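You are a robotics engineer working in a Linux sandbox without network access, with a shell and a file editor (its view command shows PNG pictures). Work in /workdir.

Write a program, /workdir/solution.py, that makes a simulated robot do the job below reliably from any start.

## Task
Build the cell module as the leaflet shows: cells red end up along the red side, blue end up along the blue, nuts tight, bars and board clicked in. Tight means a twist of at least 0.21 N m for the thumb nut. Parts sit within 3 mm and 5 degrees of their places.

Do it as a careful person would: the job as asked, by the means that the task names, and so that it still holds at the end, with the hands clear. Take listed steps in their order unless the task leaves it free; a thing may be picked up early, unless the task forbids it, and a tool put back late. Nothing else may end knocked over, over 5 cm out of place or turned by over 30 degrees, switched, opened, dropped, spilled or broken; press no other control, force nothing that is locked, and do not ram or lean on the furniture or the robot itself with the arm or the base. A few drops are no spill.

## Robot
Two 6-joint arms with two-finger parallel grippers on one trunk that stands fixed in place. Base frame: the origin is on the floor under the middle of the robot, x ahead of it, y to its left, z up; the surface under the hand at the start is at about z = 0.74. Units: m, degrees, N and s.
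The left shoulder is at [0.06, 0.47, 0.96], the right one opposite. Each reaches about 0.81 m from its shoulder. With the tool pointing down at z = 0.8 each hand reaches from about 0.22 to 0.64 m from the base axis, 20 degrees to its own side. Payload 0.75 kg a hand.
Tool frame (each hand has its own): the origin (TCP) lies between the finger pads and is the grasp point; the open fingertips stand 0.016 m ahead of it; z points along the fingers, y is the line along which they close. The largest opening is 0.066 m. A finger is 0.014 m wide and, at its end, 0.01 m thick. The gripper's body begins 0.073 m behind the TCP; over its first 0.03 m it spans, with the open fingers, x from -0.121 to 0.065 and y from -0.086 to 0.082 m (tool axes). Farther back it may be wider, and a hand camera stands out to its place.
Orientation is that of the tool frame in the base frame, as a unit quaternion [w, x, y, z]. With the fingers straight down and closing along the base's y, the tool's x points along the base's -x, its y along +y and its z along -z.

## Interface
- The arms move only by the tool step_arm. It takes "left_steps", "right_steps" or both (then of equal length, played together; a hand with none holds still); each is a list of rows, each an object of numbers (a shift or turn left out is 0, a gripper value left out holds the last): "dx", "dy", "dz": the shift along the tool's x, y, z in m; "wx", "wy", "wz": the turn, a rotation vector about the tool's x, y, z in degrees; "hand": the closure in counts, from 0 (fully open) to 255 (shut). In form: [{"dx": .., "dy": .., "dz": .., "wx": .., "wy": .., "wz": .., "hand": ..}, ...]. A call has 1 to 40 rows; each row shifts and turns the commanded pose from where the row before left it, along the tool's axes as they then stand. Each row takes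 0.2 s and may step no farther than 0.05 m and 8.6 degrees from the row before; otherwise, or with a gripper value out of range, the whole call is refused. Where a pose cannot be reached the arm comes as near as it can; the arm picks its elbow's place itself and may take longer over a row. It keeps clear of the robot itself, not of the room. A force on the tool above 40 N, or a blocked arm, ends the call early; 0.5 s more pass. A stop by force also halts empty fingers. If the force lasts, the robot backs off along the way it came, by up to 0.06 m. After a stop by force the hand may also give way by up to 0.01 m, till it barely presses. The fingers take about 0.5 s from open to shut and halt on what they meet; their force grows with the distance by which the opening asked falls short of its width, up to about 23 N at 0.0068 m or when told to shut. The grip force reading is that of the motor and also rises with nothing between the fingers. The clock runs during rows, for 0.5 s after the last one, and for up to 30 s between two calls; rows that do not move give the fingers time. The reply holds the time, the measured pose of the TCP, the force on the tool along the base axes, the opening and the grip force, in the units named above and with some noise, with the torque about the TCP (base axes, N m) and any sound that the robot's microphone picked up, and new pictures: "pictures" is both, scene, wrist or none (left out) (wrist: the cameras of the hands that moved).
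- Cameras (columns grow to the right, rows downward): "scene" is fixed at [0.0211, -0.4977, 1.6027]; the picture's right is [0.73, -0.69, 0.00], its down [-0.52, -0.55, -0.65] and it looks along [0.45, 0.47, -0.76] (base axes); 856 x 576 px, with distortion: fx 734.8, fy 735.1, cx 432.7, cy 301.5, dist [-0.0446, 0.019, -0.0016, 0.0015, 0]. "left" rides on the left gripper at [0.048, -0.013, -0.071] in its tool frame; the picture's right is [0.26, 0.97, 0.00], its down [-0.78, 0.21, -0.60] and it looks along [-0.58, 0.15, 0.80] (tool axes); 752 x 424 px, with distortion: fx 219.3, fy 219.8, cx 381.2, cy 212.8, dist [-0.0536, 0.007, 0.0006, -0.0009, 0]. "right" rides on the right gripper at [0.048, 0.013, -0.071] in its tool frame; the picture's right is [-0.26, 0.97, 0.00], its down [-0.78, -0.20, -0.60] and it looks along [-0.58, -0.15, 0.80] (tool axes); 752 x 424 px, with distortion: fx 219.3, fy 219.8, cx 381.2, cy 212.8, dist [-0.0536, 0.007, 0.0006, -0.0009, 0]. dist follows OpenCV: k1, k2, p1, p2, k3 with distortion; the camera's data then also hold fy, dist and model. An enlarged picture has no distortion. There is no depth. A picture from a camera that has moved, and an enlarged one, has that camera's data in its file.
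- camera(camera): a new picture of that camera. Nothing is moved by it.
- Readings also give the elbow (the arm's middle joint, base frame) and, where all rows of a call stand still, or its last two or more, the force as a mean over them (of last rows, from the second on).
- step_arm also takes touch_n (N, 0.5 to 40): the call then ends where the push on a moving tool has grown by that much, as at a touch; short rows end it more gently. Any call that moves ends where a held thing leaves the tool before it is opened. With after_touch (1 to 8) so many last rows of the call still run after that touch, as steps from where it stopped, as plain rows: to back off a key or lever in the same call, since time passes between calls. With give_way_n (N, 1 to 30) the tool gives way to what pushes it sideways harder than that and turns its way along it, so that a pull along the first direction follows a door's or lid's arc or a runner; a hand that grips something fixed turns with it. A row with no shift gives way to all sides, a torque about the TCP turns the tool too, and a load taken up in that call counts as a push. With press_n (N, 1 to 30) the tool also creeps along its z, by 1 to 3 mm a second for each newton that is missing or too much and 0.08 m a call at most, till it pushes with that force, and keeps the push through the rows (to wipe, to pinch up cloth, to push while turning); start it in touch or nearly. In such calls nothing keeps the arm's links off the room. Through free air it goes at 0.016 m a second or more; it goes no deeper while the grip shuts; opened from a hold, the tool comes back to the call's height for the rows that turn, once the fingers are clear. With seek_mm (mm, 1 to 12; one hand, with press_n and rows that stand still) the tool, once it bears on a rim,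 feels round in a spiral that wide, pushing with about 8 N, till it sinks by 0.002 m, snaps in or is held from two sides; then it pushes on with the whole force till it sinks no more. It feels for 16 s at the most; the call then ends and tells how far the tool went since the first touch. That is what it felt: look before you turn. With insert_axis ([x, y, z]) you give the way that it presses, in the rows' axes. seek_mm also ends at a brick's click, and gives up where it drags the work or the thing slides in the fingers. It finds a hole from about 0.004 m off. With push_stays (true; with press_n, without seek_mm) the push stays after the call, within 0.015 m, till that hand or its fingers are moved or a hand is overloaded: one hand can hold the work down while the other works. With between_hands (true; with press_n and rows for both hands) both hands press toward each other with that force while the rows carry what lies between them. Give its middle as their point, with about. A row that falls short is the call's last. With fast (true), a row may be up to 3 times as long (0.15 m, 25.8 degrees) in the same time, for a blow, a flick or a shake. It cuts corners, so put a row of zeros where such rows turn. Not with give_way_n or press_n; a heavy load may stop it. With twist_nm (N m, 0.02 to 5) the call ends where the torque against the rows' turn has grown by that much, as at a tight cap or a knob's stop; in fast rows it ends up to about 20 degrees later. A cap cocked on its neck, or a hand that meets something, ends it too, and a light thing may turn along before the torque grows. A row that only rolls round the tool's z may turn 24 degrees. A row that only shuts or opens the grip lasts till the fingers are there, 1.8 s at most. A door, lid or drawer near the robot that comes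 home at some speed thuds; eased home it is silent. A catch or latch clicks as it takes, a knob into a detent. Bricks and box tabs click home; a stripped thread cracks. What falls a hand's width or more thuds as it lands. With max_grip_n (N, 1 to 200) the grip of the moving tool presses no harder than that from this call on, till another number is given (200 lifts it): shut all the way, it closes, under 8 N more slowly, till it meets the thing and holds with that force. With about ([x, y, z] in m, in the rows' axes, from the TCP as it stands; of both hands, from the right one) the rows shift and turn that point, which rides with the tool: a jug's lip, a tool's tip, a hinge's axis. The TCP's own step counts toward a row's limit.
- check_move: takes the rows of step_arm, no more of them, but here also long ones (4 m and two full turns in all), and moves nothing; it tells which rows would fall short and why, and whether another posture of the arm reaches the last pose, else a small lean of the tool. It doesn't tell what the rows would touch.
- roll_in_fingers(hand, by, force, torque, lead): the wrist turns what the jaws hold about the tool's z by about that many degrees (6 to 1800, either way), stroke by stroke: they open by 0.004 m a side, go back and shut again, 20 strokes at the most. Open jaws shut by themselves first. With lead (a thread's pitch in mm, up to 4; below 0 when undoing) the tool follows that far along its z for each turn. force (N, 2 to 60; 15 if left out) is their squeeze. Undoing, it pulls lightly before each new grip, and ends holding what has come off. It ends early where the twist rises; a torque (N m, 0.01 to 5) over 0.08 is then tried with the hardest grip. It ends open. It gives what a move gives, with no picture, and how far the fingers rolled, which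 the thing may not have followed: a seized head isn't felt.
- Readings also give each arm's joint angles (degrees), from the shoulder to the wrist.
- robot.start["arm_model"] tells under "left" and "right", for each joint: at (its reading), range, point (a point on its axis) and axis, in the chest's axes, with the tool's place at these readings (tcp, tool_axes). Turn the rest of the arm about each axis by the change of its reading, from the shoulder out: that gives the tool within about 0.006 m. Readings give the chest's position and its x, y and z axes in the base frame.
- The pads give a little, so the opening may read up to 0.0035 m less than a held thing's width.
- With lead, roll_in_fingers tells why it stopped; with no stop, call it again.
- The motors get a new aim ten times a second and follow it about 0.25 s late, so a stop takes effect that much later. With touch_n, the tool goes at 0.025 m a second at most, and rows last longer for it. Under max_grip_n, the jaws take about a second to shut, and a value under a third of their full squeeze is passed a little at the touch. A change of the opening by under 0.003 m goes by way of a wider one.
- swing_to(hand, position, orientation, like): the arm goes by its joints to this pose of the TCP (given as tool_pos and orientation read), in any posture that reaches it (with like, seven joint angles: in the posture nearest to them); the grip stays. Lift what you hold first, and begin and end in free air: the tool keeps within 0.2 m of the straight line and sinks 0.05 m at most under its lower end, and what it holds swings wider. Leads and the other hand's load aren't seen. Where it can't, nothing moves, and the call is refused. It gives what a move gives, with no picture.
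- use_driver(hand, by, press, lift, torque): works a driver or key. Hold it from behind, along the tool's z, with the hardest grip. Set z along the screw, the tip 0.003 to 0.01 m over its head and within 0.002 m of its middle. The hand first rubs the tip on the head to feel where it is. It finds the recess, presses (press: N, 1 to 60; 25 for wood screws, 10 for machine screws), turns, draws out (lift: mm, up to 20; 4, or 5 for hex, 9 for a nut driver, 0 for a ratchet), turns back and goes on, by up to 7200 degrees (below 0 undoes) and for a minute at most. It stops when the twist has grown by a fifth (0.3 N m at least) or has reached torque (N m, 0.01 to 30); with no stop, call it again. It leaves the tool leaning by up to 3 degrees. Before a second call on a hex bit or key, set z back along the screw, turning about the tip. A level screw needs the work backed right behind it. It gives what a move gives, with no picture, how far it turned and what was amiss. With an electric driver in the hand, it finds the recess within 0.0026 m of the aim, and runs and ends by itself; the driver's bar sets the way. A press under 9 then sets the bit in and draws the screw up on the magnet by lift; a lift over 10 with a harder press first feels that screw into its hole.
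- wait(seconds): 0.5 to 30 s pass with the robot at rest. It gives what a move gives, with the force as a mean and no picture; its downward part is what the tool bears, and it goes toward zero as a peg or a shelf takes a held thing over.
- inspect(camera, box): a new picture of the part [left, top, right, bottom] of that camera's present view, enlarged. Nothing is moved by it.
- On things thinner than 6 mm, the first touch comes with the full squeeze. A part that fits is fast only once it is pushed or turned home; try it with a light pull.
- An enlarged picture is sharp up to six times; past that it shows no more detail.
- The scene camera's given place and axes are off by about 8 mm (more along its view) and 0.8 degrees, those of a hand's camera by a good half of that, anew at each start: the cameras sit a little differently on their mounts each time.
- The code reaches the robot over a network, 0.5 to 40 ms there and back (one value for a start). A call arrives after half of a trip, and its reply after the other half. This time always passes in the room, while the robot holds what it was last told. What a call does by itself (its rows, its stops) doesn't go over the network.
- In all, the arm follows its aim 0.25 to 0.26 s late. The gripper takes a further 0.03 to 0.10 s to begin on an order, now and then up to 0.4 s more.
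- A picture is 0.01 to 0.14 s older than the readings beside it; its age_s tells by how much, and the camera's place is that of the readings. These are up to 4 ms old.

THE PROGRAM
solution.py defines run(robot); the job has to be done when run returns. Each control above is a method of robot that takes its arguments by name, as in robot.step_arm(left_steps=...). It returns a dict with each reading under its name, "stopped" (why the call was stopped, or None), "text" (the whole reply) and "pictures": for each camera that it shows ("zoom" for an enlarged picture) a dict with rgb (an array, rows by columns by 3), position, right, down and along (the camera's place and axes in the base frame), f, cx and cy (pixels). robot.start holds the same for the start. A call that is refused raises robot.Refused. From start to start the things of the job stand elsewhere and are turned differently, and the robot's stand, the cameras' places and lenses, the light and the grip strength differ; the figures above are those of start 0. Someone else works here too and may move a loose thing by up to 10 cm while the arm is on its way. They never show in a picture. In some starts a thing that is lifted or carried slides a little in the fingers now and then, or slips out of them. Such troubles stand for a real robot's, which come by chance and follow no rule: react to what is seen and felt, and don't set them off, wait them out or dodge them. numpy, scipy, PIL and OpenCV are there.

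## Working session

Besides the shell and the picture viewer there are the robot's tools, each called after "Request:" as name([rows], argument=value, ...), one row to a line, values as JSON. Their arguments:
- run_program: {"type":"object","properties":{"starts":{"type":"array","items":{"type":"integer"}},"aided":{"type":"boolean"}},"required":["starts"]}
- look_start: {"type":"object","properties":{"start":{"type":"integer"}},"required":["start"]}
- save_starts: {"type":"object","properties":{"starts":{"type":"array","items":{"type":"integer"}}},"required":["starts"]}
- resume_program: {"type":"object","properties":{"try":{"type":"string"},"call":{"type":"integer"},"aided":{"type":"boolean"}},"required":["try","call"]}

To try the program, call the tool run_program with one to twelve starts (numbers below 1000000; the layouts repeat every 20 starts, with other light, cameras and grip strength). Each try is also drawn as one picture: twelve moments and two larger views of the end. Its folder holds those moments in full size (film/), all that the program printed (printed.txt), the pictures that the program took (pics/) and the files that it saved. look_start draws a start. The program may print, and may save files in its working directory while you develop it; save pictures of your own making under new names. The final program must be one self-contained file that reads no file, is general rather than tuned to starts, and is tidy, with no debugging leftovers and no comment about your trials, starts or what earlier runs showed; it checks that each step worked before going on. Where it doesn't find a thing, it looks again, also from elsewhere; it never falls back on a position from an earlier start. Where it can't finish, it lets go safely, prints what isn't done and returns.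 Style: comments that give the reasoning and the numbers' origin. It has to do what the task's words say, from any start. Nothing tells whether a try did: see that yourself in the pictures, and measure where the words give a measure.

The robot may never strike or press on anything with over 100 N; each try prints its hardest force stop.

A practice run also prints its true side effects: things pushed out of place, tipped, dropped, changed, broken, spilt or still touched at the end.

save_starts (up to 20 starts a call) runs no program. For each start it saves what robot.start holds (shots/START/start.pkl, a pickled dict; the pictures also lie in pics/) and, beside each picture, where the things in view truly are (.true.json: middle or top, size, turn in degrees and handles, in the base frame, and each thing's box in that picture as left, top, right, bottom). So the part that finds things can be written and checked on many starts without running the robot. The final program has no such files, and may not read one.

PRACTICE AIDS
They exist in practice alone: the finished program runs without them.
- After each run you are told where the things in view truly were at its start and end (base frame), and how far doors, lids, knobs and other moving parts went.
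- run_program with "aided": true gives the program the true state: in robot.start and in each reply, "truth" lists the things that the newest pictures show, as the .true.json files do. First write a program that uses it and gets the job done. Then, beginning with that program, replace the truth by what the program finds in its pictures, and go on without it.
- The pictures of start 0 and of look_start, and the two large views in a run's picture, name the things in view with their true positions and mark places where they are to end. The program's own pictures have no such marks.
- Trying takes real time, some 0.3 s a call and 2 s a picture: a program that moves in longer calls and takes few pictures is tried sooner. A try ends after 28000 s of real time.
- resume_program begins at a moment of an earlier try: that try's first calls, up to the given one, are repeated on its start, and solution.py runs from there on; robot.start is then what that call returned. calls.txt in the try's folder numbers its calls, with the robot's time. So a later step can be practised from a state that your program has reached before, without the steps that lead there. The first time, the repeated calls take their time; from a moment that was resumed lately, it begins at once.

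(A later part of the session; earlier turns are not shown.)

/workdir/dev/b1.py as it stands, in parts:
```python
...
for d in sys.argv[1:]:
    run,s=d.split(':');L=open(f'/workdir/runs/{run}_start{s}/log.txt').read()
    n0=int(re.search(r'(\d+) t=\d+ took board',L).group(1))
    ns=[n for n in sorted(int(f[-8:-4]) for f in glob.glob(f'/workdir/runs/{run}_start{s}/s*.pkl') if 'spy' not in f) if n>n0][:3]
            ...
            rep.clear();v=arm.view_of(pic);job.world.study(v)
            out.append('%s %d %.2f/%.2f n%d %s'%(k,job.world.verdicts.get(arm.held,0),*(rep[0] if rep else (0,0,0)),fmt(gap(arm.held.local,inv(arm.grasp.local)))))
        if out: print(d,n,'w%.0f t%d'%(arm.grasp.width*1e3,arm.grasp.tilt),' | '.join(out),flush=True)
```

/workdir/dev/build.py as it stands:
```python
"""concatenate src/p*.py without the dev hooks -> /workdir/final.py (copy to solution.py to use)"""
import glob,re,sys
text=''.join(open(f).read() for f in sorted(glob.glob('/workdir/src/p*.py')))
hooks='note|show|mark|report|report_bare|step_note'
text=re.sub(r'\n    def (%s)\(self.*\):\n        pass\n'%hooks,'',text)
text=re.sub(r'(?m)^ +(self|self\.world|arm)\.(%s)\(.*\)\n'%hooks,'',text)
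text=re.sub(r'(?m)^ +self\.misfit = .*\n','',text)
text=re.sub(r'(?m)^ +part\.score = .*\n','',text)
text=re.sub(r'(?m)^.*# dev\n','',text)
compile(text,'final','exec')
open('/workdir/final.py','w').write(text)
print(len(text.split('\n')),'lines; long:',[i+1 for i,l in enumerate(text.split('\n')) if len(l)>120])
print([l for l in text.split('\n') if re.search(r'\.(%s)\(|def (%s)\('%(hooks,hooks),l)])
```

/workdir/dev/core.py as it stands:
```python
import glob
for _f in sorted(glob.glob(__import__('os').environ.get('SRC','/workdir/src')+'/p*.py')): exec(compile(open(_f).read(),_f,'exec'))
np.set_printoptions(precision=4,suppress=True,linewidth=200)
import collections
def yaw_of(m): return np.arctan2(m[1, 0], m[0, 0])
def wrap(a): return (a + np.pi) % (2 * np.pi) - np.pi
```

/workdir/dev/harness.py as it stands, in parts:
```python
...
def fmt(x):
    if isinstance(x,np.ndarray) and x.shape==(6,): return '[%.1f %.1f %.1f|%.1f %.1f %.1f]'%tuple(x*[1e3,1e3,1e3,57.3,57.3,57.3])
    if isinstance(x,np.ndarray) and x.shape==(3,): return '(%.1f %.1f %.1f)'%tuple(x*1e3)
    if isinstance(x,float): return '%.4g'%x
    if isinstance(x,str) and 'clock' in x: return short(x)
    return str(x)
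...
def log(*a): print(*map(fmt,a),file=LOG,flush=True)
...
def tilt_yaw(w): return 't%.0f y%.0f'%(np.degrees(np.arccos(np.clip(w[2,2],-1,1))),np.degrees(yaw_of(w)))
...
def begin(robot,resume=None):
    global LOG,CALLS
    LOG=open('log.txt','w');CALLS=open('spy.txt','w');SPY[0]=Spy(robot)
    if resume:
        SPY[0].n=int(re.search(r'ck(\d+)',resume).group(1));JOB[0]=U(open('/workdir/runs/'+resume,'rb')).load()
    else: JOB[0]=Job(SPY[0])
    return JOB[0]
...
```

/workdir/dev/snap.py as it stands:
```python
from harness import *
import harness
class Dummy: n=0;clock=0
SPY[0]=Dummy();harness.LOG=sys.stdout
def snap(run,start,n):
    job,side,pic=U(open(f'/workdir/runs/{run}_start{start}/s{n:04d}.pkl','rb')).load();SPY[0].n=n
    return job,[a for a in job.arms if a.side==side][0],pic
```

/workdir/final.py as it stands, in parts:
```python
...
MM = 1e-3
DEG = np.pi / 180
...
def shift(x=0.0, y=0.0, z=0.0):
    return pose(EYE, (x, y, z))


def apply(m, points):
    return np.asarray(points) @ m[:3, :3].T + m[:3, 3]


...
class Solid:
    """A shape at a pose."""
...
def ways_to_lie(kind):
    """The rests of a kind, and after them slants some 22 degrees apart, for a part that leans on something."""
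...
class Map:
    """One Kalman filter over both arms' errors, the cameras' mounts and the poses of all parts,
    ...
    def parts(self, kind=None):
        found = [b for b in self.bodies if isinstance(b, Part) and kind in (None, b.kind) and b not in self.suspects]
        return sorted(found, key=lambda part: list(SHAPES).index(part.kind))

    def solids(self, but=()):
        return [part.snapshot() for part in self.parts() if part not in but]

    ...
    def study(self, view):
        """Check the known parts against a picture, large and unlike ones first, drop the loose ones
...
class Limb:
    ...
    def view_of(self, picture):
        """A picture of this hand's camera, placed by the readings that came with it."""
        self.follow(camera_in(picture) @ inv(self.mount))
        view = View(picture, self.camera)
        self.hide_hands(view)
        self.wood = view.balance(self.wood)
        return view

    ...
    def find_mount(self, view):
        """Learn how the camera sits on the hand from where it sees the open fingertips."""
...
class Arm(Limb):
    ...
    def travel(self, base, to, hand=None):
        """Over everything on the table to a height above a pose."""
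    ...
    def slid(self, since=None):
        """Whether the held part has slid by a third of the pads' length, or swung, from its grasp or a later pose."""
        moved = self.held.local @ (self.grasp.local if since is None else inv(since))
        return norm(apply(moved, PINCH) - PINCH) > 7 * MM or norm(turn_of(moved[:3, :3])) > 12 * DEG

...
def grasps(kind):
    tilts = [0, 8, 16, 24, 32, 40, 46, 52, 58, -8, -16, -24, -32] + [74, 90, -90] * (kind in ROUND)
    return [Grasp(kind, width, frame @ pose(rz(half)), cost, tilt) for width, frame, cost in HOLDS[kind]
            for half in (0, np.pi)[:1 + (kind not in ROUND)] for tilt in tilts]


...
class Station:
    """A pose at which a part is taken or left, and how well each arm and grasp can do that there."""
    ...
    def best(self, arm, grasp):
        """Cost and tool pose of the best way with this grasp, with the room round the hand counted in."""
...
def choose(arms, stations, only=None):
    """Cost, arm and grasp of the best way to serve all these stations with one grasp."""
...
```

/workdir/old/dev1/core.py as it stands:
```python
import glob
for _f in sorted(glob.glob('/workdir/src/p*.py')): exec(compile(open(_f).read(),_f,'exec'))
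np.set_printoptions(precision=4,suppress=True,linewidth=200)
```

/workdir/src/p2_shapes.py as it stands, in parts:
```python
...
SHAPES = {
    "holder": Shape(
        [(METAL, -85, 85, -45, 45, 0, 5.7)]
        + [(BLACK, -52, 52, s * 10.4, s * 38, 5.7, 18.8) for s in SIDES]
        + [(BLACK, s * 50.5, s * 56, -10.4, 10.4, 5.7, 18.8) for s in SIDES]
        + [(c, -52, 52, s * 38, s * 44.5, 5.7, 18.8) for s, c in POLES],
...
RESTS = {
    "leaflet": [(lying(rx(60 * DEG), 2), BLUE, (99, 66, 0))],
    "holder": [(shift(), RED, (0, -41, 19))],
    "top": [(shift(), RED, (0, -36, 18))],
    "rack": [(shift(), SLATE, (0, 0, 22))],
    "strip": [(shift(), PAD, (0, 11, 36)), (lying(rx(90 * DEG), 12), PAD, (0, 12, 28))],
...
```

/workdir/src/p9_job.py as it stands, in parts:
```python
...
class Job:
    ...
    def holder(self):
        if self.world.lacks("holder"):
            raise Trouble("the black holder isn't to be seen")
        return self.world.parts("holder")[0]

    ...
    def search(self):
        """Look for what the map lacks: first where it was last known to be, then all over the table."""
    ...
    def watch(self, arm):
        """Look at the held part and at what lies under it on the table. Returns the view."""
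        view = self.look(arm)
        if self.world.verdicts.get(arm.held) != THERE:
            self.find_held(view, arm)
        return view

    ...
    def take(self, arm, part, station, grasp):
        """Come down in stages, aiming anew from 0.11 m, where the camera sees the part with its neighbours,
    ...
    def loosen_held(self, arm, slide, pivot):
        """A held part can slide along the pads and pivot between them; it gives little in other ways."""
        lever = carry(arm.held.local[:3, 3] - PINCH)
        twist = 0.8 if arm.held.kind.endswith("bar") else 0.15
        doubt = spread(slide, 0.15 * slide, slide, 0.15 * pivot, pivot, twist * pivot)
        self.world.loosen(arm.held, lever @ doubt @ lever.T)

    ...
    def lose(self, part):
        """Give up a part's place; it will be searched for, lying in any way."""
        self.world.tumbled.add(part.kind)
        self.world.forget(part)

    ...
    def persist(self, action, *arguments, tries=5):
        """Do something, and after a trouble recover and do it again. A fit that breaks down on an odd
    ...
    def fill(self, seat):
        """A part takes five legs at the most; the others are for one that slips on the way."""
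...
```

```bash
cd /workdir && cat > dev/b2.py <<'E'
"""board discovery and seated verdicts with the present shape"""
from snap import *
import io,glob
os.chdir('/tmp');harness.show=lambda v:None;harness.LOG=io.StringIO()
rep=[]
def report(self,view,part,o,ag,shown,me):
    if part is not None and part.kind=='board': rep.append('%.2f/%.2f n%d'%(ag,me,len(o.points)))
Map.report=report
for d in sorted(glob.glob('/workdir/runs/%s_start*'%sys.argv[1])):
    run,s=re.search(r'(\d+)_start(\d+)',d).groups();L=open(d+'/log.txt').read()
    m=re.search(r'look#(\d+) .*\+board=(\S+)',L);out=[s]
    job,arm,pic=snap(run,s,int(m.group(1)));rep.clear();v=arm.view_of(pic)
    if int(m.group(1)) in (5,): arm.find_mount(v)
    job.world.study(v);out+=['was',m.group(2),'now',str(rep),[fmt(p.middle) for p in job.world.parts('board')]]
    m=re.findall(r'(\d+) t=\d+ left .* verdict (\S+)',L[L.find('took board'):])
    if m:
        job,arm,pic=snap(run,s,int(m[-1][0]));rep.clear();job.world.study(arm.view_of(pic))
        out+=['| seated was',m[-1][1],'now',[job.world.verdicts.get(p) for p in job.world.parts('board')],str(rep)]
    print(*out,flush=True)
E
(python dev/b2.py 029 > /tmp/a.txt 2>&1 & python dev/b2.py 031 > /tmp/b.txt 2>&1; wait); cat /tmp/a.txt /tmp/b.txt | cut -c1-200
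```

```text
212 was 0.76/0.82/1.0 now ['0.84/1.00 n61'] ['(550.9 -158.1 763.6)'] | seated was 3 now [3] ['1.00/1.00 n54']
213 was 0.97/0.99/1.0 now ['0.91/1.00 n43'] ['(607.4 -48.2 763.6)'] | seated was 3 now [3] ['1.00/0.85 n58']
214 was 0.92/0.96/1.0 now ['0.96/0.99 n53'] ['(647.1 -104.7 763.6)'] | seated was 3 now [3] ['0.72/0.95 n43']
215 was 0.74/1.01/1.0 now ['0.71/0.89 n66'] ['(591.7 -105.7 763.6)'] | seated was 3 now [3] ['0.89/0.86 n56']
216 was 1.00/1.00/1.0 now ['1.00/0.94 n64'] ['(554.6 8.2 763.6)'] | seated was 3 now [3] ['0.98/0.99 n57']
217 was 0.94/0.93/1.0 now ['0.90/0.97 n62'] ['(546.1 -183.5 763.6)'] | seated was 3 now [3] ['1.00/0.98 n54']
218 was 0.97/1.00/1.0 now ['0.95/0.98 n64'] ['(576.3 -204.7 763.6)'] | seated was 3 now [3] ['0.96/0.95 n48']
219 was 0.95/1.00/0.9 now ['0.98/0.97 n41'] ['(573.0 -31.9 763.6)'] | seated was 3 now [3] ['0.82/0.94 n44']
220 was 0.93/0.99/1.0 now ['0.91/0.99 n57'] ['(504.0 -181.8 763.6)'] | seated was 3 now [3] ['0.88/0.96 n51']
221 was 0.94/0.98/1.0 now ['0.94/1.00 n64'] ['(499.9 -39.8 763.6)'] | seated was 3 now [3] ['0.89/0.78 n35']
222 was 0.94/0.99/1.0 now ['0.92/0.95 n60'] ['(559.8 -162.5 763.6)'] | seated was 3 now [3] ['0.96/0.92 n55']
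223 was 0.93/0.99/1.0 now ['0.95/0.97 n61'] ['(598.6 -185.1 763.6)'] | seated was 3 now [3] ['1.00/0.92 n59']
236 was 0.94/1.00/1.0 now ['0.94/0.91 n66'] ['(555.6 8.7 763.6)'] | seated was 3 now [3] ['0.98/0.95 n56']
237 was 0.94/0.90/1.0 now ['0.90/0.97 n62'] ['(547.6 -177.7 763.6)'] | seated was 3 now [3] ['0.98/0.97 n54']
238 was 1.00/0.95/1.0 now ['0.97/0.98 n59'] ['(574.2 -210.7 763.6)'] | seated was 3 now [3] ['0.96/0.96 n53']
239 was 1.00/0.95/1.0 now ['1.00/0.94 n37'] ['(570.6 -30.9 763.6)'] | seated was 3 now [3] ['0.88/1.00 n43']
240 was 0.97/0.99/1.0 now ['0.90/0.99 n67'] ['(502.8 -180.1 763.6)'] | seated was 3 now [3] ['1.00/1.01 n42']
241 was 0.94/0.98/1.0 now ['0.95/0.98 n60'] ['(499.2 -39.4 763.6)'] | seated was 3 now [3] ['0.93/0.99 n40']
242 was 0.94/0.99/1.0 now ['0.97/0.99 n60'] ['(561.5 -157.3 763.6)'] | seated was 3 now [3] ['0.95/0.94 n56']
243 was 0.93/0.95/1.0 now ['0.96/0.93 n57'] ['(599.4 -185.8 763.6)'] | seated was 3 now [3] ['0.96/0.94 n56']
244 was 1.00/0.92/1.0 now ['0.99/0.97 n73'] ['(591.2 37.0 763.6)'] | seated was 3 now [3] ['0.98/0.96 n52']
245 was 0.97/0.99/1.0 now ['0.97/1.00 n59'] ['(596.6 -209.4 763.6)'] | seated was 3 now [3] ['0.96/0.89 n56']
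246 was 0.97/0.97/1.0 now ['0.98/0.97 n58'] ['(619.9 -195.5 763.6)'] | seated was 3 now [3] ['0.89/0.91 n56']
247 was 0.93/1.00/1.0 now ['0.90/0.99 n58'] ['(510.6 -285.9 763.6)'] | seated was 3 now [3] ['0.96/1.00 n53']
```

```bash
cd /workdir && cp -r src old/src_035 && cat > dev/boards.py <<'E'
"""dev-only: put the board aside in its various rests and bring it back over its seat"""
from harness import *
import harness
class Arrived(Exception): pass
def boards(robot):
    start=int(re.search(r'start(\d+)',os.getcwd()).group(1));last=[None]
    class R:
        start=robot.start;Refused=robot.Refused
        def __getattr__(s,name):
            def g(**k):
                r=getattr(robot,name)(**k)
                if name=='inspect' and r.get('truth'):
                    T=r['truth']['things'] if isinstance(r['truth'],dict) else r['truth']
                    for x in T:
                        if x['name']=='green monitor board': last[0]='%s t%s y%s'%(x['centre'],x['tilt'],x['yaw'])
                return r
            return g
    job=begin(R());seat=job.steps['board'][0]
    def target(self,seat):
        h=self.holder.pose
        fake=[Solid(SHAPES[k],h@shift(*np.array(p)*MM)) for k,p in(('top',(0,0,68)),('nut',(70,0,81)),('nut',(-70,0,81)),('red bar',(0,-27.5,81)),('blue bar',(0,27.5,81)))]
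        return Station(seat.kind,h@seat.local,self.world.solids(but=[a.held for a in self.arms])+fake,seat.depth+.012,seating=True)
    Job.target=target
    def insert(self,arm,seat,station):
        part=arm.held;local=station.best(arm,arm.grasp)[1]
        arm.travel(local,.05);self.loosen_held(arm,MM,2*DEG);self.watch(arm)
        log('ARRIVED',arm.side,arm.grasp.width,arm.grasp.tilt,'map',part.middle,harness.tilt_yaw(part.pose),'TRUTH',last[0],'slid',arm.slid());raise Arrived()
    Job.insert=insert
    def bring():
        try: job.fill(seat)
        except Arrived: return [a for a in job.arms if a.held][0]
    rests=RESTS['board']
    def aside(arm,ways,lose):
        part=arm.held;RESTS['board']=[rests[0]]+[rests[w] for w in ways]
        try: job.persist(job.lay_aside,arm,job.target(seat))
        finally: RESTS['board']=rests
        log('ASIDE',ways,'map',part.middle,harness.tilt_yaw(part.pose),part in job.world.parts(),'TRUTH',last[0])
        if lose and part in job.world.parts(): job.lose(part)
    try:
        job.persist(job.survey)
        part=job.world.parts('board')[0];src=Station('board',part.pose,job.world.solids(but=[part]),picking=True)
        c=min((choose(job.arms,[src],g) for g in grasps('board') if g.width<.01 and g.tilt>=40),key=first)
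        if c[0]<np.inf:
            job.take(c[1],part,src,c[2]);aside(c[1],[3],True)
        aside(bring(),[1,2,3],False)
        aside(bring(),[1,2,3],True)
        aside(bring(),[],True)
        bring();job.persist(job.put_away)
    except Trouble as t: log('STOPPED',t);print('Stopped',t)
    except Exception: log(traceback.format_exc());print('CRASH')
    log('END','cpu %.0f'%time.process_time())
E
cat > solution.py <<'E'
import sys
sys.path.insert(0,'/workdir/dev')
from boards import boards
def run(robot): boards(robot)
E
python -c "
import sys;sys.path.insert(0,'dev');import boards
for w in boards.ways_to_lie('board')[:4]: print(boards.apply(w[0],boards.SHAPES['board'].points).min(0),boards.apply(w[0],boards.np.array(w[2])/1e3))"
```

```text
[-0.02   -0.0036  0.0059] [0.014 0.    0.039]
[-0.02   -0.0036 -0.0001] [0.014 0.    0.033]
[-0.02   -0.0353 -0.0001] [ 0.014  -0.018   0.0055]
[-0.0353 -0.0036  0.    ] [-0.022  0.     0.038]
```

Request:
run_program(starts=[314,304,313,319,300,307], aided=true)

```text
start 314: the program ran to its end; ended at 394 s after 204 calls; force stops 0; side effects: none; picture: runs/035_start314/film.png
truly, at the start (base frame, m): black cell holder middle [0.378, -0.071, 0.788], turned -45.0 degrees; round cell middle [0.308, 0.355, 0.775], turned 142.0 degrees; round cell middle [0.349, 0.183, 0.78], turned -91.0 degrees; round cell middle [0.347, 0.133, 0.78], turned -91.0 degrees; round cell middle [0.346, 0.084, 0.78], turned -91.0 degrees; round cell middle [0.405, 0.232, 0.78], turned -91.0 degrees; round cell middle [0.404, 0.182, 0.78], turned -91.0 degrees; round cell middle [0.402, 0.132, 0.78], turned -91.0 degrees; round cell middle [0.51, 0.003, 0.775], turned -11.0 degrees; cooling strip middle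 [0.557, 0.065, 0.762], turned -85.0 degrees; white top holder middle [0.338, -0.402, 0.756], turned -98.0 degrees; thumb nut middle [0.55, -0.074, 0.749], turned 34.0 degrees; red collector bar middle [0.459, -0.275, 0.755], turned 96.0 degrees; thumb nut middle [0.512, -0.232, 0.749], turned 106.0 degrees; blue collector bar middle [0.469, -0.402, 0.755], turned -119.0 degrees; green monitor board middle [0.639, -0.082, 0.764], turned -101.0 degrees
truly, at the end (base frame, m): black cell holder middle [0.378, -0.071, 0.788], turned -45.0 degrees; round cell middle [0.308, 0.355, 0.775], turned 142.0 degrees; round cell middle [0.349, 0.183, 0.78], turned -91.0 degrees; round cell middle [0.347, 0.133, 0.78], turned -91.0 degrees; round cell middle [0.346, 0.084, 0.78], turned -91.0 degrees; round cell middle [0.405, 0.232, 0.78], turned -91.0 degrees; round cell middle [0.404, 0.182, 0.78], turned -91.0 degrees; round cell middle [0.402, 0.132, 0.78], turned -91.0 degrees; round cell middle [0.51, 0.003, 0.775], turned -11.0 degrees; cooling strip middle [0.557, 0.065, 0.762], turned -85.0 degrees; white top holder middle [0.338, -0.402, 0.756], turned -98.0 degrees; thumb nut middle [0.55, -0.074, 0.749], turned 34.0 degrees; red collector bar middle [0.459, -0.275, 0.755], turned 96.0 degrees; thumb nut middle [0.512, -0.232, 0.749], turned 106.0 degrees; blue collector bar middle [0.469, -0.402, 0.755], turned -119.0 degrees; green monitor board middle [0.346, -0.261, 0.758], turned 121.0 degrees

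start 304: the program ran to its end; ended at 427 s after 206 calls; force stops 0; side effects: none; picture: runs/035_start304/film.png
truly, at the start (base frame, m): black cell holder middle [0.395, 0.055, 0.788], turned -6.0 degrees; round cell middle [0.349, 0.368, 0.775], turned -115.0 degrees; round cell middle [0.373, 0.316, 0.78], turned -111.0 degrees; round cell middle [0.355, 0.269, 0.78], turned -111.0 degrees; round cell middle [0.338, 0.223, 0.78], turned -111.0 degrees; round cell middle [0.442, 0.344, 0.78], turned -111.0 degrees; round cell middle [0.424, 0.297, 0.78], turned -111.0 degrees; round cell middle [0.407, 0.25, 0.78], turned -111.0 degrees; round cell middle [0.526, 0.119, 0.775], turned -140.0 degrees; cooling strip middle [0.366, -0.08, 0.762], turned 135.0 degrees; white top holder middle [0.384, -0.239, 0.756], turned 81.0 degrees; thumb nut middle [0.457, -0.047, 0.749], turned -96.0 degrees; red collector bar middle [0.549, -0.19, 0.755], turned 157.0 degrees; thumb nut middle [0.655, -0.105, 0.749], turned -146.0 degrees; blue collector bar middle [0.53, -0.361, 0.755], turned 118.0 degrees; green monitor board middle [0.599, 0.032, 0.764], turned -105.0 degrees
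truly, at the end (base frame, m): black cell holder middle [0.395, 0.055, 0.788], turned -6.0 degrees; round cell middle [0.349, 0.368, 0.775], turned -115.0 degrees; round cell middle [0.373, 0.316, 0.78], turned -111.0 degrees; round cell middle [0.355, 0.269, 0.78], turned -111.0 degrees; round cell middle [0.338, 0.223, 0.78], turned -111.0 degrees; round cell middle [0.442, 0.344, 0.78], turned -111.0 degrees; round cell middle [0.424, 0.297, 0.78], turned -111.0 degrees; round cell middle [0.407, 0.25, 0.78], turned -111.0 degrees; round cell middle [0.526, 0.119, 0.775], turned -140.0 degrees; cooling strip middle [0.366, -0.08, 0.762], turned 135.0 degrees; white top holder middle [0.384, -0.239, 0.756], turned 81.0 degrees; thumb nut middle [0.457, -0.047, 0.749], turned -96.0 degrees; red collector bar middle [0.549, -0.19, 0.755], turned 157.0 degrees; thumb nut middle [0.655, -0.105, 0.749], turned -146.0 degrees; blue collector bar middle [0.53, -0.361, 0.755], turned 118.0 degrees; green monitor board middle [0.333, 0.452, 0.758], turned -89.0 degrees

start 313: the program ran to its end; ended at 415 s after 206 calls; force stops 0; side effects: none; picture: runs/035_start313/film.png
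truly, at the start (base frame, m): black cell holder middle [0.388, 0.059, 0.788], turned -154.0 degrees; round cell middle [0.408, 0.387, 0.775], turned -14.0 degrees; round cell middle [0.402, 0.275, 0.78], turned -90.0 degrees; round cell middle [0.402, 0.225, 0.78], turned -90.0 degrees; round cell middle [0.402, 0.175, 0.78], turned -90.0 degrees; round cell middle [0.585, 0.328, 0.775], turned -92.0 degrees; round cell middle [0.457, 0.275, 0.78], turned -90.0 degrees; round cell middle [0.457, 0.225, 0.78], turned -90.0 degrees; round cell middle [0.532, 0.048, 0.775], turned -47.0 degrees; cooling strip middle [0.615, 0.062, 0.762], turned 112.0 degrees; white top holder middle [0.389, -0.303, 0.756], turned 81.0 degrees; thumb nut middle [0.467, -0.072, 0.749], turned -54.0 degrees; red collector bar middle [0.489, -0.146, 0.755], turned 153.0 degrees; thumb nut middle [0.636, -0.265, 0.749], turned -84.0 degrees; blue collector bar middle [0.627, -0.143, 0.755], turned -174.0 degrees; green monitor board middle [0.603, -0.043, 0.764], turned -85.0 degrees
truly, at the end (base frame, m): black cell holder middle [0.388, 0.059, 0.788], turned -154.0 degrees; round cell middle [0.408, 0.387, 0.775], turned -14.0 degrees; round cell middle [0.402, 0.275, 0.78], turned -90.0 degrees; round cell middle [0.402, 0.225, 0.78], turned -90.0 degrees; round cell middle [0.402, 0.175, 0.78], turned -90.0 degrees; round cell middle [0.585, 0.328, 0.775], turned -92.0 degrees; round cell middle [0.457, 0.275, 0.78], turned -90.0 degrees; round cell middle [0.457, 0.225, 0.78], turned -90.0 degrees; round cell middle [0.532, 0.048, 0.775], turned -47.0 degrees; cooling strip middle [0.615, 0.062, 0.762], turned 112.0 degrees; white top holder middle [0.389, -0.303, 0.756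], turned 81.0 degrees; thumb nut middle [0.467, -0.072, 0.749], turned -54.0 degrees; thumb nut middle [0.636, -0.265, 0.749], turned -84.0 degrees; blue collector bar middle [0.627, -0.143, 0.755], turned -174.0 degrees; green monitor board middle [0.37, 0.447, 0.758], turned -91.0 degrees; cell rack middle [0.43, 0.25, 0.751], turned -90.0 degrees

start 319: the program ran to its end; ended at 426 s after 207 calls; force stops 0; side effects: none; picture: runs/035_start319/film.png
truly, at the start (base frame, m): black cell holder middle [0.363, -0.09, 0.788], turned 89.0 degrees; round cell middle [0.279, 0.355, 0.775], turned 147.0 degrees; round cell middle [0.385, 0.255, 0.78], turned -92.0 degrees; round cell middle [0.383, 0.205, 0.78], turned -92.0 degrees; round cell middle [0.381, 0.155, 0.78], turned -92.0 degrees; round cell middle [0.442, 0.303, 0.78], turned -92.0 degrees; round cell middle [0.44, 0.253, 0.78], turned -92.0 degrees; round cell middle [0.438, 0.203, 0.78], turned -92.0 degrees; round cell middle [0.506, 0.106, 0.775], turned 62.0 degrees; cooling strip middle [0.283, 0.152, 0.762], turned 72.0 degrees; white top holder middle [0.337, -0.316, 0.756], turned -66.0 degrees; thumb nut middle [0.483, -0.099, 0.749], turned -15.0 degrees; red collector bar middle [0.47, -0.261, 0.755], turned -30.0 degrees; thumb nut middle [0.463, -0.157, 0.749], turned 163.0 degrees; blue collector bar middle [0.585, -0.221, 0.755], turned -174.0 degrees; green monitor board middle [0.581, -0.014, 0.764], turned -121.0 degrees
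truly, at the end (base frame, m): black cell holder middle [0.363, -0.09, 0.788], turned 89.0 degrees; round cell middle [0.279, 0.355, 0.775], turned 147.0 degrees; round cell middle [0.385, 0.255, 0.78], turned -92.0 degrees; round cell middle [0.383, 0.205, 0.78], turned -92.0 degrees; round cell middle [0.381, 0.155, 0.78], turned -92.0 degrees; round cell middle [0.442, 0.303, 0.78], turned -92.0 degrees; round cell middle [0.44, 0.253, 0.78], turned -92.0 degrees; round cell middle [0.438, 0.203, 0.78], turned -92.0 degrees; round cell middle [0.506, 0.106, 0.775], turned 62.0 degrees; cooling strip middle [0.283, 0.152, 0.762], turned 72.0 degrees; white top holder middle [0.337, -0.316, 0.756], turned -66.0 degrees; thumb nut middle [0.483, -0.099, 0.749], turned -15.0 degrees; red collector bar middle [0.47, -0.261, 0.755], turned -30.0 degrees; thumb nut middle [0.463, -0.157, 0.749], turned 163.0 degrees; blue collector bar middle [0.585, -0.221, 0.755], turned -174.0 degrees; green monitor board middle [0.344, -0.445, 0.758], turned 91.0 degrees

start 300: the program ran to its end; ended at 472 s after 225 calls; force stops 0; side effects: none; picture: runs/035_start300/film.png
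truly, at the start (base frame, m): black cell holder middle [0.356, -0.038, 0.788], turned 84.0 degrees; round cell middle [0.339, 0.288, 0.775], turned 59.0 degrees; round cell middle [0.457, 0.302, 0.78], turned -76.0 degrees; round cell middle [0.469, 0.253, 0.78], turned -76.0 degrees; round cell middle [0.324, 0.088, 0.775], turned -92.0 degrees; round cell middle [0.498, 0.364, 0.78], turned -76.0 degrees; round cell middle [0.51, 0.315, 0.78], turned -76.0 degrees; round cell middle [0.522, 0.267, 0.78], turned -76.0 degrees; round cell middle [0.513, -0.029, 0.775], turned 141.0 degrees; cooling strip middle [0.527, 0.107, 0.762], turned 43.0 degrees; white top holder middle [0.372, -0.243, 0.756], turned -62.0 degrees; thumb nut middle [0.463, -0.114, 0.749], turned 174.0 degrees; red collector bar middle [0.49, -0.405, 0.755], turned 101.0 degrees; thumb nut middle [0.536, -0.279, 0.749], turned -122.0 degrees; blue collector bar middle [0.593, -0.28, 0.755], turned -79.0 degrees; green monitor board middle [0.502, -0.183, 0.764], turned -88.0 degrees
truly, at the end (base frame, m): black cell holder middle [0.356, -0.038, 0.788], turned 84.0 degrees; round cell middle [0.339, 0.288, 0.775], turned 59.0 degrees; round cell middle [0.457, 0.302, 0.78], turned -76.0 degrees; round cell middle [0.469, 0.253, 0.78], turned -76.0 degrees; round cell middle [0.324, 0.088, 0.775], turned -92.0 degrees; round cell middle [0.498, 0.364, 0.78], turned -76.0 degrees; round cell middle [0.51, 0.315, 0.78], turned -76.0 degrees; round cell middle [0.522, 0.267, 0.78], turned -76.0 degrees; cooling strip middle [0.527, 0.107, 0.762], turned 43.0 degrees; white top holder middle [0.372, -0.243, 0.756], turned -62.0 degrees; thumb nut middle [0.463, -0.114, 0.749], turned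 174.0 degrees; red collector bar middle [0.49, -0.405, 0.755], turned 101.0 degrees; thumb nut middle [0.536, -0.279, 0.749], turned -122.0 degrees; blue collector bar middle [0.593, -0.28, 0.755], turned -79.0 degrees; green monitor board middle [0.338, -0.449, 0.758], turned 0.0 degrees; cell rack middle [0.489, 0.284, 0.751], turned -76.0 degrees
Trouble: the board wasn't between the fingers.

start 307: the program ran to its end; ended at 491 s after 243 calls; force stops 0; side effects: none; picture: runs/035_start307/film.png
truly, at the start (base frame, m): black cell holder middle [0.379, -0.086, 0.788], turned 138.0 degrees; round cell middle [0.336, 0.242, 0.775], turned 161.0 degrees; round cell middle [0.357, 0.154, 0.78], turned -76.0 degrees; round cell middle [0.369, 0.105, 0.78], turned -76.0 degrees; round cell middle [0.381, 0.057, 0.78], turned -76.0 degrees; round cell middle [0.399, 0.216, 0.78], turned -76.0 degrees; round cell middle [0.411, 0.167, 0.78], turned -76.0 degrees; round cell middle [0.423, 0.119, 0.78], turned -76.0 degrees; round cell middle [0.572, 0.001, 0.775], turned 30.0 degrees; cooling strip middle [0.559, -0.125, 0.762], turned -36.0 degrees; white top holder middle [0.345, -0.488, 0.756], turned 132.0 degrees; thumb nut middle [0.579, -0.302, 0.749], turned -42.0 degrees; red collector bar middle [0.352, -0.247, 0.755], turned 73.0 degrees; thumb nut middle [0.405, -0.353, 0.749], turned 177.0 degrees; blue collector bar middle [0.455, -0.293, 0.755], turned -103.0 degrees; green monitor board middle [0.521, -0.28, 0.764], turned -91.0 degrees
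truly, at the end (base frame, m): black cell holder middle [0.379, -0.086, 0.788], turned 138.0 degrees; round cell middle [0.336, 0.242, 0.775], turned 161.0 degrees; round cell middle [0.357, 0.154, 0.78], turned -76.0 degrees; round cell middle [0.369, 0.105, 0.78], turned -76.0 degrees; round cell middle [0.381, 0.057, 0.78], turned -76.0 degrees; round cell middle [0.399, 0.216, 0.78], turned -76.0 degrees; round cell middle [0.411, 0.167, 0.78], turned -76.0 degrees; round cell middle [0.423, 0.119, 0.78], turned -76.0 degrees; round cell middle [0.572, 0.001, 0.775], turned 30.0 degrees; cooling strip middle [0.559, -0.125, 0.762], turned -36.0 degrees; white top holder middle [0.345, -0.488, 0.756], turned 132.0 degrees; thumb nut middle [0.579, -0.302, 0.749], turned -42.0 degrees; red collector bar middle [0.352, -0.247, 0.755], turned 73.0 degrees; thumb nut middle [0.408, -0.351, 0.749], turned 180.0 degrees; blue collector bar middle [0.455, -0.293, 0.755], turned -103.0 degrees; green monitor board middle [0.34, 0.391, 0.758], turned 90.0 degrees
Trouble: the board wasn't between the fingers.
Trouble: something lay where the board was to be put down.
```

```bash
cd /workdir && cp final.py solution.py; for s in 314 304 313 319 300 307; do echo == $s; grep -E 'ASIDE|ARRIVED|TROUBLE|STOPPED|took|fetch|deliver|ranked.*x3|recog|slid|clear|shove|!#' runs/035_start$s/log.txt | cut -c1-190; done
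```

```text
== 314
38 t=116 took board [0.9 1.0 0.5|-5.4 0.2 -4.9] 0.006
ASIDE [3] map (356.8 -218.0 760.0) t90 y-69 True TRUTH [0.362, -0.211, 0.76] t90 y-29.0
   ranked#66 board x3 1.86R(357.9 -217.4 760.0)t90 y-18 1.86R(357.8 -217.4 760.0)t90 y-3 1.85R(357.8 -217.4 760.0)t90 y15 1.67R(359.0 -218.0 759.9)t90 y-135
66 t=160 recognised board 1.861
66 t=160 fetch board right 52 cost 14.41 (357.9 -217.4 760.0)
74 t=178 took board [0.7 -0.7 0.6|0.2 0.2 0.0] 0.0058
76 t=180 deliver right 52 14.21 inf
ARRIVED right 0.0074 52 map (376.4 -77.5 893.3) t1 y-46 TRUTH [0.379, -0.07, 0.895] t1 y135.0 slid False
ASIDE [1, 2, 3] map (340.8 -266.7 757.5) t0 y-60 True TRUTH [0.346, -0.259, 0.758] t0 y121.0
94 t=207 fetch board right 0 cost 0.514 (340.8 -266.7 757.5)
103 t=225 took board [-0.0 0.0 0.0|0.1 -0.2 -0.1] 0.0392
105 t=227 deliver right 0 0.7605 inf
ARRIVED right 0.04 0 map (378.6 -80.1 897.7) t0 y-45 TRUTH [0.38, -0.072, 0.897] t0 y136.0 slid False
ASIDE [1, 2, 3] map (341.0 -270.0 757.6) t0 y-60 True TRUTH [0.346, -0.262, 0.758] t0 y121.0
   ranked#134 board x3 1.93R(341.2 -270.0 757.5)t0 y120 1.93R(341.2 -270.0 757.5)t0 y120 1.93R(341.2 -270.0 757.5)t0 y-60 1.89R(340.7 -271.1 763.3)t0 y-60
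134 t=274 recognised board 1.934
134 t=274 fetch board right 0 cost 0.5139 (341.2 -270.0 757.5)
142 t=295 took board [-0.4 -0.3 -0.8|0.1 -0.1 -0.4] 0.0389
144 t=297 deliver right 0 0.7684 inf
ARRIVED right 0.04 0 map (378.8 -79.6 896.3) t0 y-45 TRUTH [0.379, -0.071, 0.897] t1 y136.0 slid False
ASIDE [] map (340.8 -269.5 757.8) t0 y-60 False TRUTH [0.345, -0.262, 0.758] t0 y122.0
   ranked#174 board x3 1.94R(340.5 -269.8 757.5)t0 y-59 1.93R(340.5 -269.8 757.5)t0 y121 1.93R(340.5 -269.8 757.5)t0 y121 1.93R(340.5 -269.8 757.5)t0 y121
174 t=343 recognised board 1.936
174 t=343 fetch board right 0 cost 0.5139 (340.5 -269.8 757.5)
182 t=360 took board [0.8 0.0 -0.7|-0.3 -0.1 -0.2] 0.0386
184 t=361 deliver right 0 0.7479 inf
ARRIVED right 0.04 0 map (377.2 -81.0 897.6) t1 y-45 TRUTH [0.378, -0.072, 0.898] t1 y136.0 slid False
== 304
39 t=117 took board [0.9 0.3 -0.1|-16.6 0.1 -12.8] 0.006
ASIDE [3] map (355.5 -458.8 760.0) t90 y-110 True TRUTH [0.357, -0.456, 0.76] t90 y-30.0
   ranked#66 board x3 1.93R(355.2 -458.2 760.0)t90 y-79 1.93R(355.1 -458.1 760.0)t90 y-80 1.92R(355.1 -458.1 760.0)t90 y-86 1.92R(355.1 -458.1 760.0)t90 y-89
66 t=160 recognised board 1.932
66 t=160 fetch board right 52 cost 14.09 (355.2 -458.2 760.0)
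74 t=178 took board [0.9 -0.3 -0.2|0.1 0.0 0.1] 0.0057
76 t=179 deliver right 52 14.06 inf
ARRIVED right 0.0074 52 map (400.1 52.3 897.9) t2 y-7 TRUTH [0.397, 0.055, 0.898] t1 y173.0 slid False
ASIDE [1, 2, 3] map (520.5 31.7 757.7) t0 y89 True TRUTH [0.517, 0.035, 0.758] t0 y-90.0
94 t=211 fetch board left 16 cost 8.352 (520.5 31.7 757.7)
105 t=243 took board [0.6 -0.9 0.5|0.0 -0.1 0.1] 0.0058
107 t=244 deliver left 16 2.661 inf
ARRIVED left 0.0074 16 map (398.7 52.7 903.7) t1 y-7 TRUTH [0.395, 0.055, 0.904] t1 y-7.0 slid False
ASIDE [1, 2, 3] map (340.7 450.1 757.6) t0 y-90 True TRUTH [0.333, 0.452, 0.758] t0 y-89.0
   ranked#137 board x3 1.95R(341.2 450.3 757.5)t0 y90 1.95R(341.2 450.3 757.5)t0 y90 1.95R(341.2 450.3 757.5)t0 y90 1.94R(341.2 450.3 757.5)t0 y-90
137 t=299 recognised board 1.954
137 t=299 fetch board left 0 cost 0.6963 (341.2 450.3 757.5)
145 t=320 took board [-0.9 0.3 -0.1|0.2 -0.3 0.1] 0.0391
147 t=321 deliver left 0 0.6544 inf
ARRIVED left 0.04 0 map (398.3 52.2 896.0) t0 y173 TRUTH [0.395, 0.055, 0.895] t1 y173.0 slid False
ASIDE [] map (339.5 451.2 757.7) t1 y-90 False TRUTH [0.331, 0.452, 0.758] t0 y-89.0
   ranked#176 board x3 1.95R(339.4 450.8 757.5)t0 y-90 1.95R(339.4 450.8 757.5)t0 y-90 1.94R(339.4 450.8 757.5)t0 y90 1.90R(338.4 451.6 763.3)t0 y-90
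176 t=372 recognised board 1.954
176 t=372 fetch board left 0 cost 0.6726 (339.4 450.8 757.5)
184 t=388 took board [-0.3 -0.1 -0.2|0.2 0.2 -0.0] 0.039
186 t=390 deliver left 0 0.6691 inf
ARRIVED left 0.04 0 map (399.7 51.3 898.1) t0 y-7 TRUTH [0.396, 0.054, 0.898] t0 y174.0 slid False
== 313
37 t=108 took board [1.8 0.9 0.7|-15.3 0.3 -14.3] 0.0057
ASIDE [3] map (363.1 -466.0 760.0) t90 y-20 True TRUTH [0.353, -0.469, 0.76] t90 y-35.0
   ranked#65 board x3 1.94R(363.6 -465.5 760.0)t90 y-133 1.94R(363.6 -465.5 760.0)t90 y-150 1.94R(363.6 -465.5 760.0)t90 y-130 1.93R(363.6 -465.5 760.0)t90 y-140
65 t=157 recognised board 1.94
65 t=157 fetch board right 52 cost 14.08 (363.6 -465.5 760.0)
73 t=178 took board [0.6 -1.0 -0.0|-0.1 0.0 -0.1] 0.0059
75 t=179 deliver right 52 13.97 inf
ARRIVED right 0.0074 52 map (392.4 66.2 897.5) t3 y27 TRUTH [0.39, 0.062, 0.897] t3 y-154.0 slid False
ASIDE [1, 2, 3] map (400.3 -27.5 757.6) t0 y30 True TRUTH [0.395, -0.031, 0.758] t0 y-151.0
93 t=210 fetch board left 8 cost 2.201 (400.3 -27.5 757.6)
104 t=237 took board [0.1 0.2 0.3|-0.1 0.0 -0.0] 0.039
106 t=238 deliver left 8 1.475 inf
ARRIVED left 0.04 8 map (391.3 62.9 900.1) t1 y27 TRUTH [0.387, 0.059, 0.9] t0 y-154.0 slid False
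ASIDE [1, 2, 3] map (370.0 450.4 757.6) t0 y-30 True TRUTH [0.369, 0.448, 0.758] t0 y149.0
   ranked#136 board x3 2.00R(369.9 450.1 757.6)t0 y150 2.00R(369.9 450.1 757.6)t0 y-30 2.00R(369.3 451.0 763.3)t0 y150 2.00R(369.3 450.9 763.2)t0 y150
136 t=291 recognised board 2.001
136 t=291 fetch board left 0 cost 1.13 (369.9 450.1 757.6)
144 t=310 took board [-0.7 0.2 -0.9|-0.1 -0.3 -0.0] 0.0061
146 t=311 deliver left 0 1.134 inf
ARRIVED left 0.0074 0 map (392.9 63.0 895.9) t0 y27 TRUTH [0.388, 0.06, 0.897] t0 y-153.0 slid False
ASIDE [] map (369.9 449.7 757.8) t0 y0 False TRUTH [0.371, 0.447, 0.758] t0 y179.0
   ranked#176 board x3 2.00R(371.4 450.1 757.6)t0 y180 2.00R(371.3 450.1 757.6)t0 y180 1.99R(370.7 450.6 763.1)t0 y180 1.99R(370.7 450.6 763.1)t0 y180
176 t=364 recognised board 1.997
176 t=364 fetch board left 0 cost 0.7473 (371.4 450.1 757.6)
184 t=378 took board [0.2 0.4 -0.2|-0.3 0.0 -0.2] 0.0389
186 t=380 deliver left 0 0.6944 inf
ARRIVED left 0.04 0 map (392.2 63.4 896.5) t0 y-153 TRUTH [0.387, 0.06, 0.896] t1 y-154.0 slid False
== 319
37 t=119 took board [-0.6 2.1 -0.4|-0.1 0.1 -0.1] 0.0059
ASIDE [3] map (330.9 31.3 766.4) t41 y4 False TRUTH [0.32, 0.035, 0.758] t0 y-180.0
   ranked#67 board x3 1.97R(324.2 30.5 757.4)t0 y-0 1.97R(324.2 30.5 757.4)t0 y180 1.97R(324.2 30.5 757.5)t0 y180 1.97R(324.2 30.5 757.5)t0 y180
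67 t=176 recognised board 1.974
67 t=176 fetch board right 0 cost 0.8065 (324.2 30.5 757.4)
77 t=205 took board [-0.1 0.7 -0.3|-0.3 0.0 0.1] 0.0388
79 t=206 deliver right 0 0.9164 inf
ARRIVED right 0.04 0 map (363.9 -96.4 896.2) t0 y-91 TRUTH [0.362, -0.091, 0.896] t1 y89.0 slid False
ASIDE [1, 2, 3] map (340.7 -449.6 757.6) t0 y-90 True TRUTH [0.344, -0.444, 0.758] t0 y91.0
96 t=234 fetch board right 0 cost 0.7126 (340.7 -449.6 757.6)
105 t=248 took board [0.1 -0.4 -1.1|-0.1 -0.1 -0.2] 0.039
107 t=250 deliver right 0 0.8761 inf
ARRIVED right 0.04 0 map (363.5 -95.3 899.1) t0 y-92 TRUTH [0.362, -0.09, 0.898] t1 y89.0 slid False
ASIDE [1, 2, 3] map (342.0 -451.4 757.6) t0 y-90 True TRUTH [0.345, -0.446, 0.758] t0 y90.0
   ranked#136 board x3 1.99R(342.2 -451.2 757.5)t0 y-90 1.99R(342.2 -451.2 757.5)t0 y-90 1.99R(342.2 -451.2 757.5)t0 y90 1.97R(341.3 -451.8 763.2)t0 y90
136 t=302 recognised board 1.994
136 t=302 fetch board right 0 cost 0.7115 (342.2 -451.2 757.5)
144 t=322 took board [-0.6 0.5 0.7|-0.1 0.2 0.0] 0.039
146 t=323 deliver right 0 0.6745 inf
ARRIVED right 0.04 0 map (363.6 -95.4 897.2) t0 y-91 TRUTH [0.362, -0.09, 0.896] t1 y89.0 slid False
ASIDE [] map (340.1 -449.8 757.7) t0 y-90 False TRUTH [0.343, -0.445, 0.758] t0 y91.0
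   ranked#176 board x3 1.99R(340.3 -449.6 757.5)t0 y90 1.99R(340.2 -449.6 757.5)t0 y90 1.99R(340.2 -449.6 757.5)t0 y90 1.99R(340.3 -449.6 757.5)t0 y90
176 t=373 recognised board 1.994
176 t=373 fetch board right 0 cost 0.7203 (340.3 -449.6 757.5)
184 t=389 took board [0.8 -0.3 0.9|-0.1 0.0 0.0] 0.0388
186 t=390 deliver right 0 0.6058 inf
ARRIVED right 0.04 0 map (364.2 -95.8 898.4) t0 y-92 TRUTH [0.362, -0.091, 0.898] t1 y89.0 slid False
== 300
39 t=121 took board [-2.3 -0.9 -1.0|0.2 -0.1 -0.3] 0.0058
ASIDE [3] map (460.2 -35.9 766.2) t39 y90 False TRUTH [0.458, -0.052, 0.758] t0 y-92.0
53 t=145 fetch board right 0 cost 1.25 (458.4 -55.0 763.5)
62 t=161 took board [0.8 -0.2 0.7|-0.1 -0.1 -0.1] 0.0391
64 t=162 deliver right 0 0.2648 inf
ARRIVED right 0.04 0 map (357.7 -39.1 899.2) t1 y-95 TRUTH [0.359, -0.04, 0.896] t2 y-96.0 slid False
ASIDE [1, 2, 3] map (343.6 -450.2 757.6) t0 y-90 True TRUTH [0.36, -0.451, 0.743] t90 y-91.0
80 t=188 fetch board right 0 cost 0.6322 (343.6 -450.2 757.6)
89 t=201 took board [-0.4 0.2 -0.7|0.1 -0.3 0.0] 0
90 t=202 TROUBLE the board wasn't between the fingers
   ranked#102 board x3 1.96R(363.6 -451.6 743.7)t90 y90 1.96R(363.6 -451.6 743.7)t90 y90 1.96R(363.6 -451.6 743.7)t90 y90 1.36R(376.3 -451.6 743.6)t90 y-90
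102 t=222 recognised board 1.958
102 t=222 fetch board right 0 cost 13.23 (363.6 -451.6 743.7)
110 t=244 took board [0.5 0.4 -0.0|-0.1 -0.1 -0.2] 0.0389
112 t=246 deliver right 0 inf inf
122 t=268 took board [0.4 0.1 0.5|0.0 -0.1 -0.0] 0.0059
125 t=278 deliver left 8 1.959 inf
ARRIVED left 0.0074 8 map (357.2 -39.1 893.5) t1 y-95 TRUTH [0.357, -0.038, 0.893] t0 y-96.0 slid False
ASIDE [1, 2, 3] map (461.2 -0.2 757.6) t0 y-60 True TRUTH [0.462, -0.001, 0.758] t0 y-60.0
   ranked#153 board x3 1.98R(461.5 0.5 757.4)t0 y120 1.98R(461.5 0.5 757.4)t0 y120 1.95R(460.9 -0.8 762.9)t0 y120 1.95R(461.5 0.5 757.4)t0 y-60
153 t=334 recognised board 1.978
153 t=334 fetch board left 16 cost 2.589 (461.5 0.5 757.4)
162 t=363 took board [1.1 -0.2 0.9|0.1 0.2 -0.0] 0.0058
164 t=365 deliver left 16 2.458 inf
ARRIVED left 0.0074 16 map (354.1 -38.3 895.5) t2 y-95 TRUTH [0.355, -0.039, 0.894] t1 y-96.0 slid False
ASIDE [] map (463.3 -34.6 761.5) t13 y-60 False TRUTH [0.465, -0.037, 0.758] t0 y-60.0
   ranked#195 board x3 1.96R(466.0 -37.7 757.5)t0 y-60 1.96R(466.0 -37.7 757.5)t0 y-60 1.95R(466.0 -37.7 757.5)t0 y120 1.95R(466.0 -37.7 757.4)t0 y120
195 t=418 recognised board 1.956
195 t=418 fetch board right 8 cost 1.498 (466.0 -37.7 757.5)
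203 t=436 took board [1.1 -0.3 1.0|-0.1 -0.0 -0.0] 0.0389
205 t=437 deliver right 8 1.509 inf
ARRIVED right 0.04 8 map (355.9 -39.3 900.0) t0 y-95 TRUTH [0.355, -0.038, 0.9] t1 y-96.0 slid False
== 307
37 t=109 took board [-0.2 -0.8 0.1|-0.0 0.0 0.5] 0.0062
ASIDE [3] map (465.5 -32.5 766.3) t39 y-30 False TRUTH [0.485, -0.037, 0.758] t0 y-30.0
51 t=134 fetch board right 8 cost 1.59 (482.8 -41.0 763.5)
60 t=149 took board [0.3 -0.4 -0.0|-0.1 0.1 0.0] 0.039
62 t=151 deliver right 8 1.008 inf
ARRIVED right 0.04 8 map (375.8 -85.2 900.0) t0 y-42 TRUTH [0.38, -0.085, 0.899] t1 y-42.0 slid False
ASIDE [1, 2, 3] map (342.9 -360.8 757.6) t0 y-120 True TRUTH [0.367, -0.371, 0.743] t90 y-120.0
80 t=178 fetch board right 0 cost 0.6015 (342.9 -360.8 757.6)
89 t=192 took board [-0.2 0.3 -0.3|0.0 0.2 -0.2] 0
90 t=193 TROUBLE the board wasn't between the fingers
   ranked#102 board x3 1.95R(359.5 -371.7 743.8)t90 y59 1.95R(359.6 -371.8 743.8)t90 y59 1.95R(359.6 -371.7 743.8)t90 y59 1.38R(370.3 -378.1 743.7)t90 y-121
102 t=212 recognised board 1.953
102 t=212 fetch board right 0 cost 11.77 (359.5 -371.7 743.8)
110 t=232 took board [0.7 1.0 -0.1|0.2 -0.0 0.2] 0.0393
112 t=234 deliver right 0 inf inf
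122 t=257 took board [-0.5 1.1 0.0|0.0 -0.0 -0.0] 0.0058
125 t=265 deliver left 24 4.022 inf
ARRIVED left 0.0074 24 map (373.6 -83.8 888.3) t0 y-42 TRUTH [0.378, -0.083, 0.888] t0 y139.0 slid False
ASIDE [1, 2, 3] map (460.7 -30.6 757.6) t0 y-60 True TRUTH [0.464, -0.029, 0.758] t0 y121.0
   ranked#155 board x3 1.99R(460.7 -29.7 757.5)t0 y120 1.98R(460.1 -30.9 762.9)t0 y120 1.98R(460.7 -29.7 757.5)t0 y-60 1.98R(460.7 -29.7 757.5)t0 y-60
155 t=326 recognised board 1.992
155 t=326 fetch board right 8 cost 1.376 (460.7 -29.7 757.5)
163 t=349 took board [1.0 -0.1 1.7|-0.2 -0.2 -0.1] 0.039
165 t=350 deliver right 8 1.21 inf
ARRIVED right 0.04 8 map (374.1 -86.4 899.7) t1 y-42 TRUTH [0.378, -0.086, 0.899] t0 y139.0 slid False
ASIDE [] map (339.2 -360.3 757.9) t7 y-60 False TRUTH [0.358, -0.353, 0.743] t90 y120.0
   ranked#195 board x3 1.94R(350.5 -354.1 743.8)t90 y120 1.94R(350.5 -354.1 743.8)t90 y120 1.94R(350.5 -354.1 743.9)t90 y120 1.37R(361.5 -347.7 743.7)t90 y-60
195 t=397 recognised board 1.944
195 t=397 fetch board right 0 cost 11.28 (350.5 -354.1 743.8)
203 t=414 took board [0.4 -0.6 0.7|0.1 0.0 0.0] 0.0389
205 t=415 deliver right 0 inf inf
215 t=436 took board [-0.3 0.6 0.1|-0.2 -0.0 0.1] 0.006
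218 t=446 deliver left 24 4.019 inf
ARRIVED left 0.0074 24 map (372.5 -84.6 887.3) t1 y-42 TRUTH [0.377, -0.083, 0.887] t1 y139.0 slid False
226 t=466 TROUBLE something lay where the board was to be put down
```

```bash
cd /workdir && cp final.py final_034.py && python dev/build.py && python dev/unused.py; diff final_034.py final.py; cp final.py solution.py; awk 'length>120' solution.py | wc -l
```

```text
2569 lines; long: []
[]
unused def run
123c123
<     def __init__(self, boxes=(), cylinders=(), bores=()):
---
>     def __init__(self, boxes=(), cylinders=(), bores=(), spacing=3):
131c131
<         self.points, self.tangents, self.tints = self._edges()
---
>         self.points, self.tangents, self.tints = self._edges(spacing * MM)
136,137c136,137
<     def _edges(self):
<         """Points some 3 mm apart on all edges, with their tangents and their pieces' colours."""
---
>     def _edges(self, spacing):
>         """Points about so far apart on all edges, with their tangents and their pieces' colours."""
141c141
<                 n = int(np.clip((high[axis] - low[axis]) / (3 * MM), 2, 24))
---
>                 n = int(np.clip((high[axis] - low[axis]) / spacing, 2, 24))
252c252,255
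<     "board": Shape([(GREEN, -20, 20, -2, 2, 0, 35.3), (HIDDEN, -8, 8, -3.6, 3.6, 17.5, 30.5)]),
---
>     # The contacts at the board's foot mirror what is near. Little else of it shows between the fingers,
>     # so its edges are sampled twice as closely.
>     "board": Shape([(GREEN, -20, 20, -2, 2, 0, 35.3), (HIDDEN, -8, 8, -3.6, 3.6, 17.5, 30.5),
>                     (HIDDEN, -17.5, 17.5, -2.1, 2.1, -0.1, 8)], spacing=1.5),
307c310,311
<     "board": [(lying(EYE, 6), GREEN, (14, 0, 33)), (lying(rx(90 * DEG), 3.5), GREEN, (14, 2, 18))],
---
>     "board": [(lying(EYE, 6), GREEN, (14, 0, 33)), (shift(), GREEN, (14, 0, 33)),
>               (lying(rx(90 * DEG), 3.5), GREEN, (14, 2, 18)), (lying(ry(-90 * DEG), 20), GREEN, (18, 0, 22))],
2387c2391
<         # The board can't stand by itself.
---
>         # The board topples too easily for a stop that can be done without.
0
```

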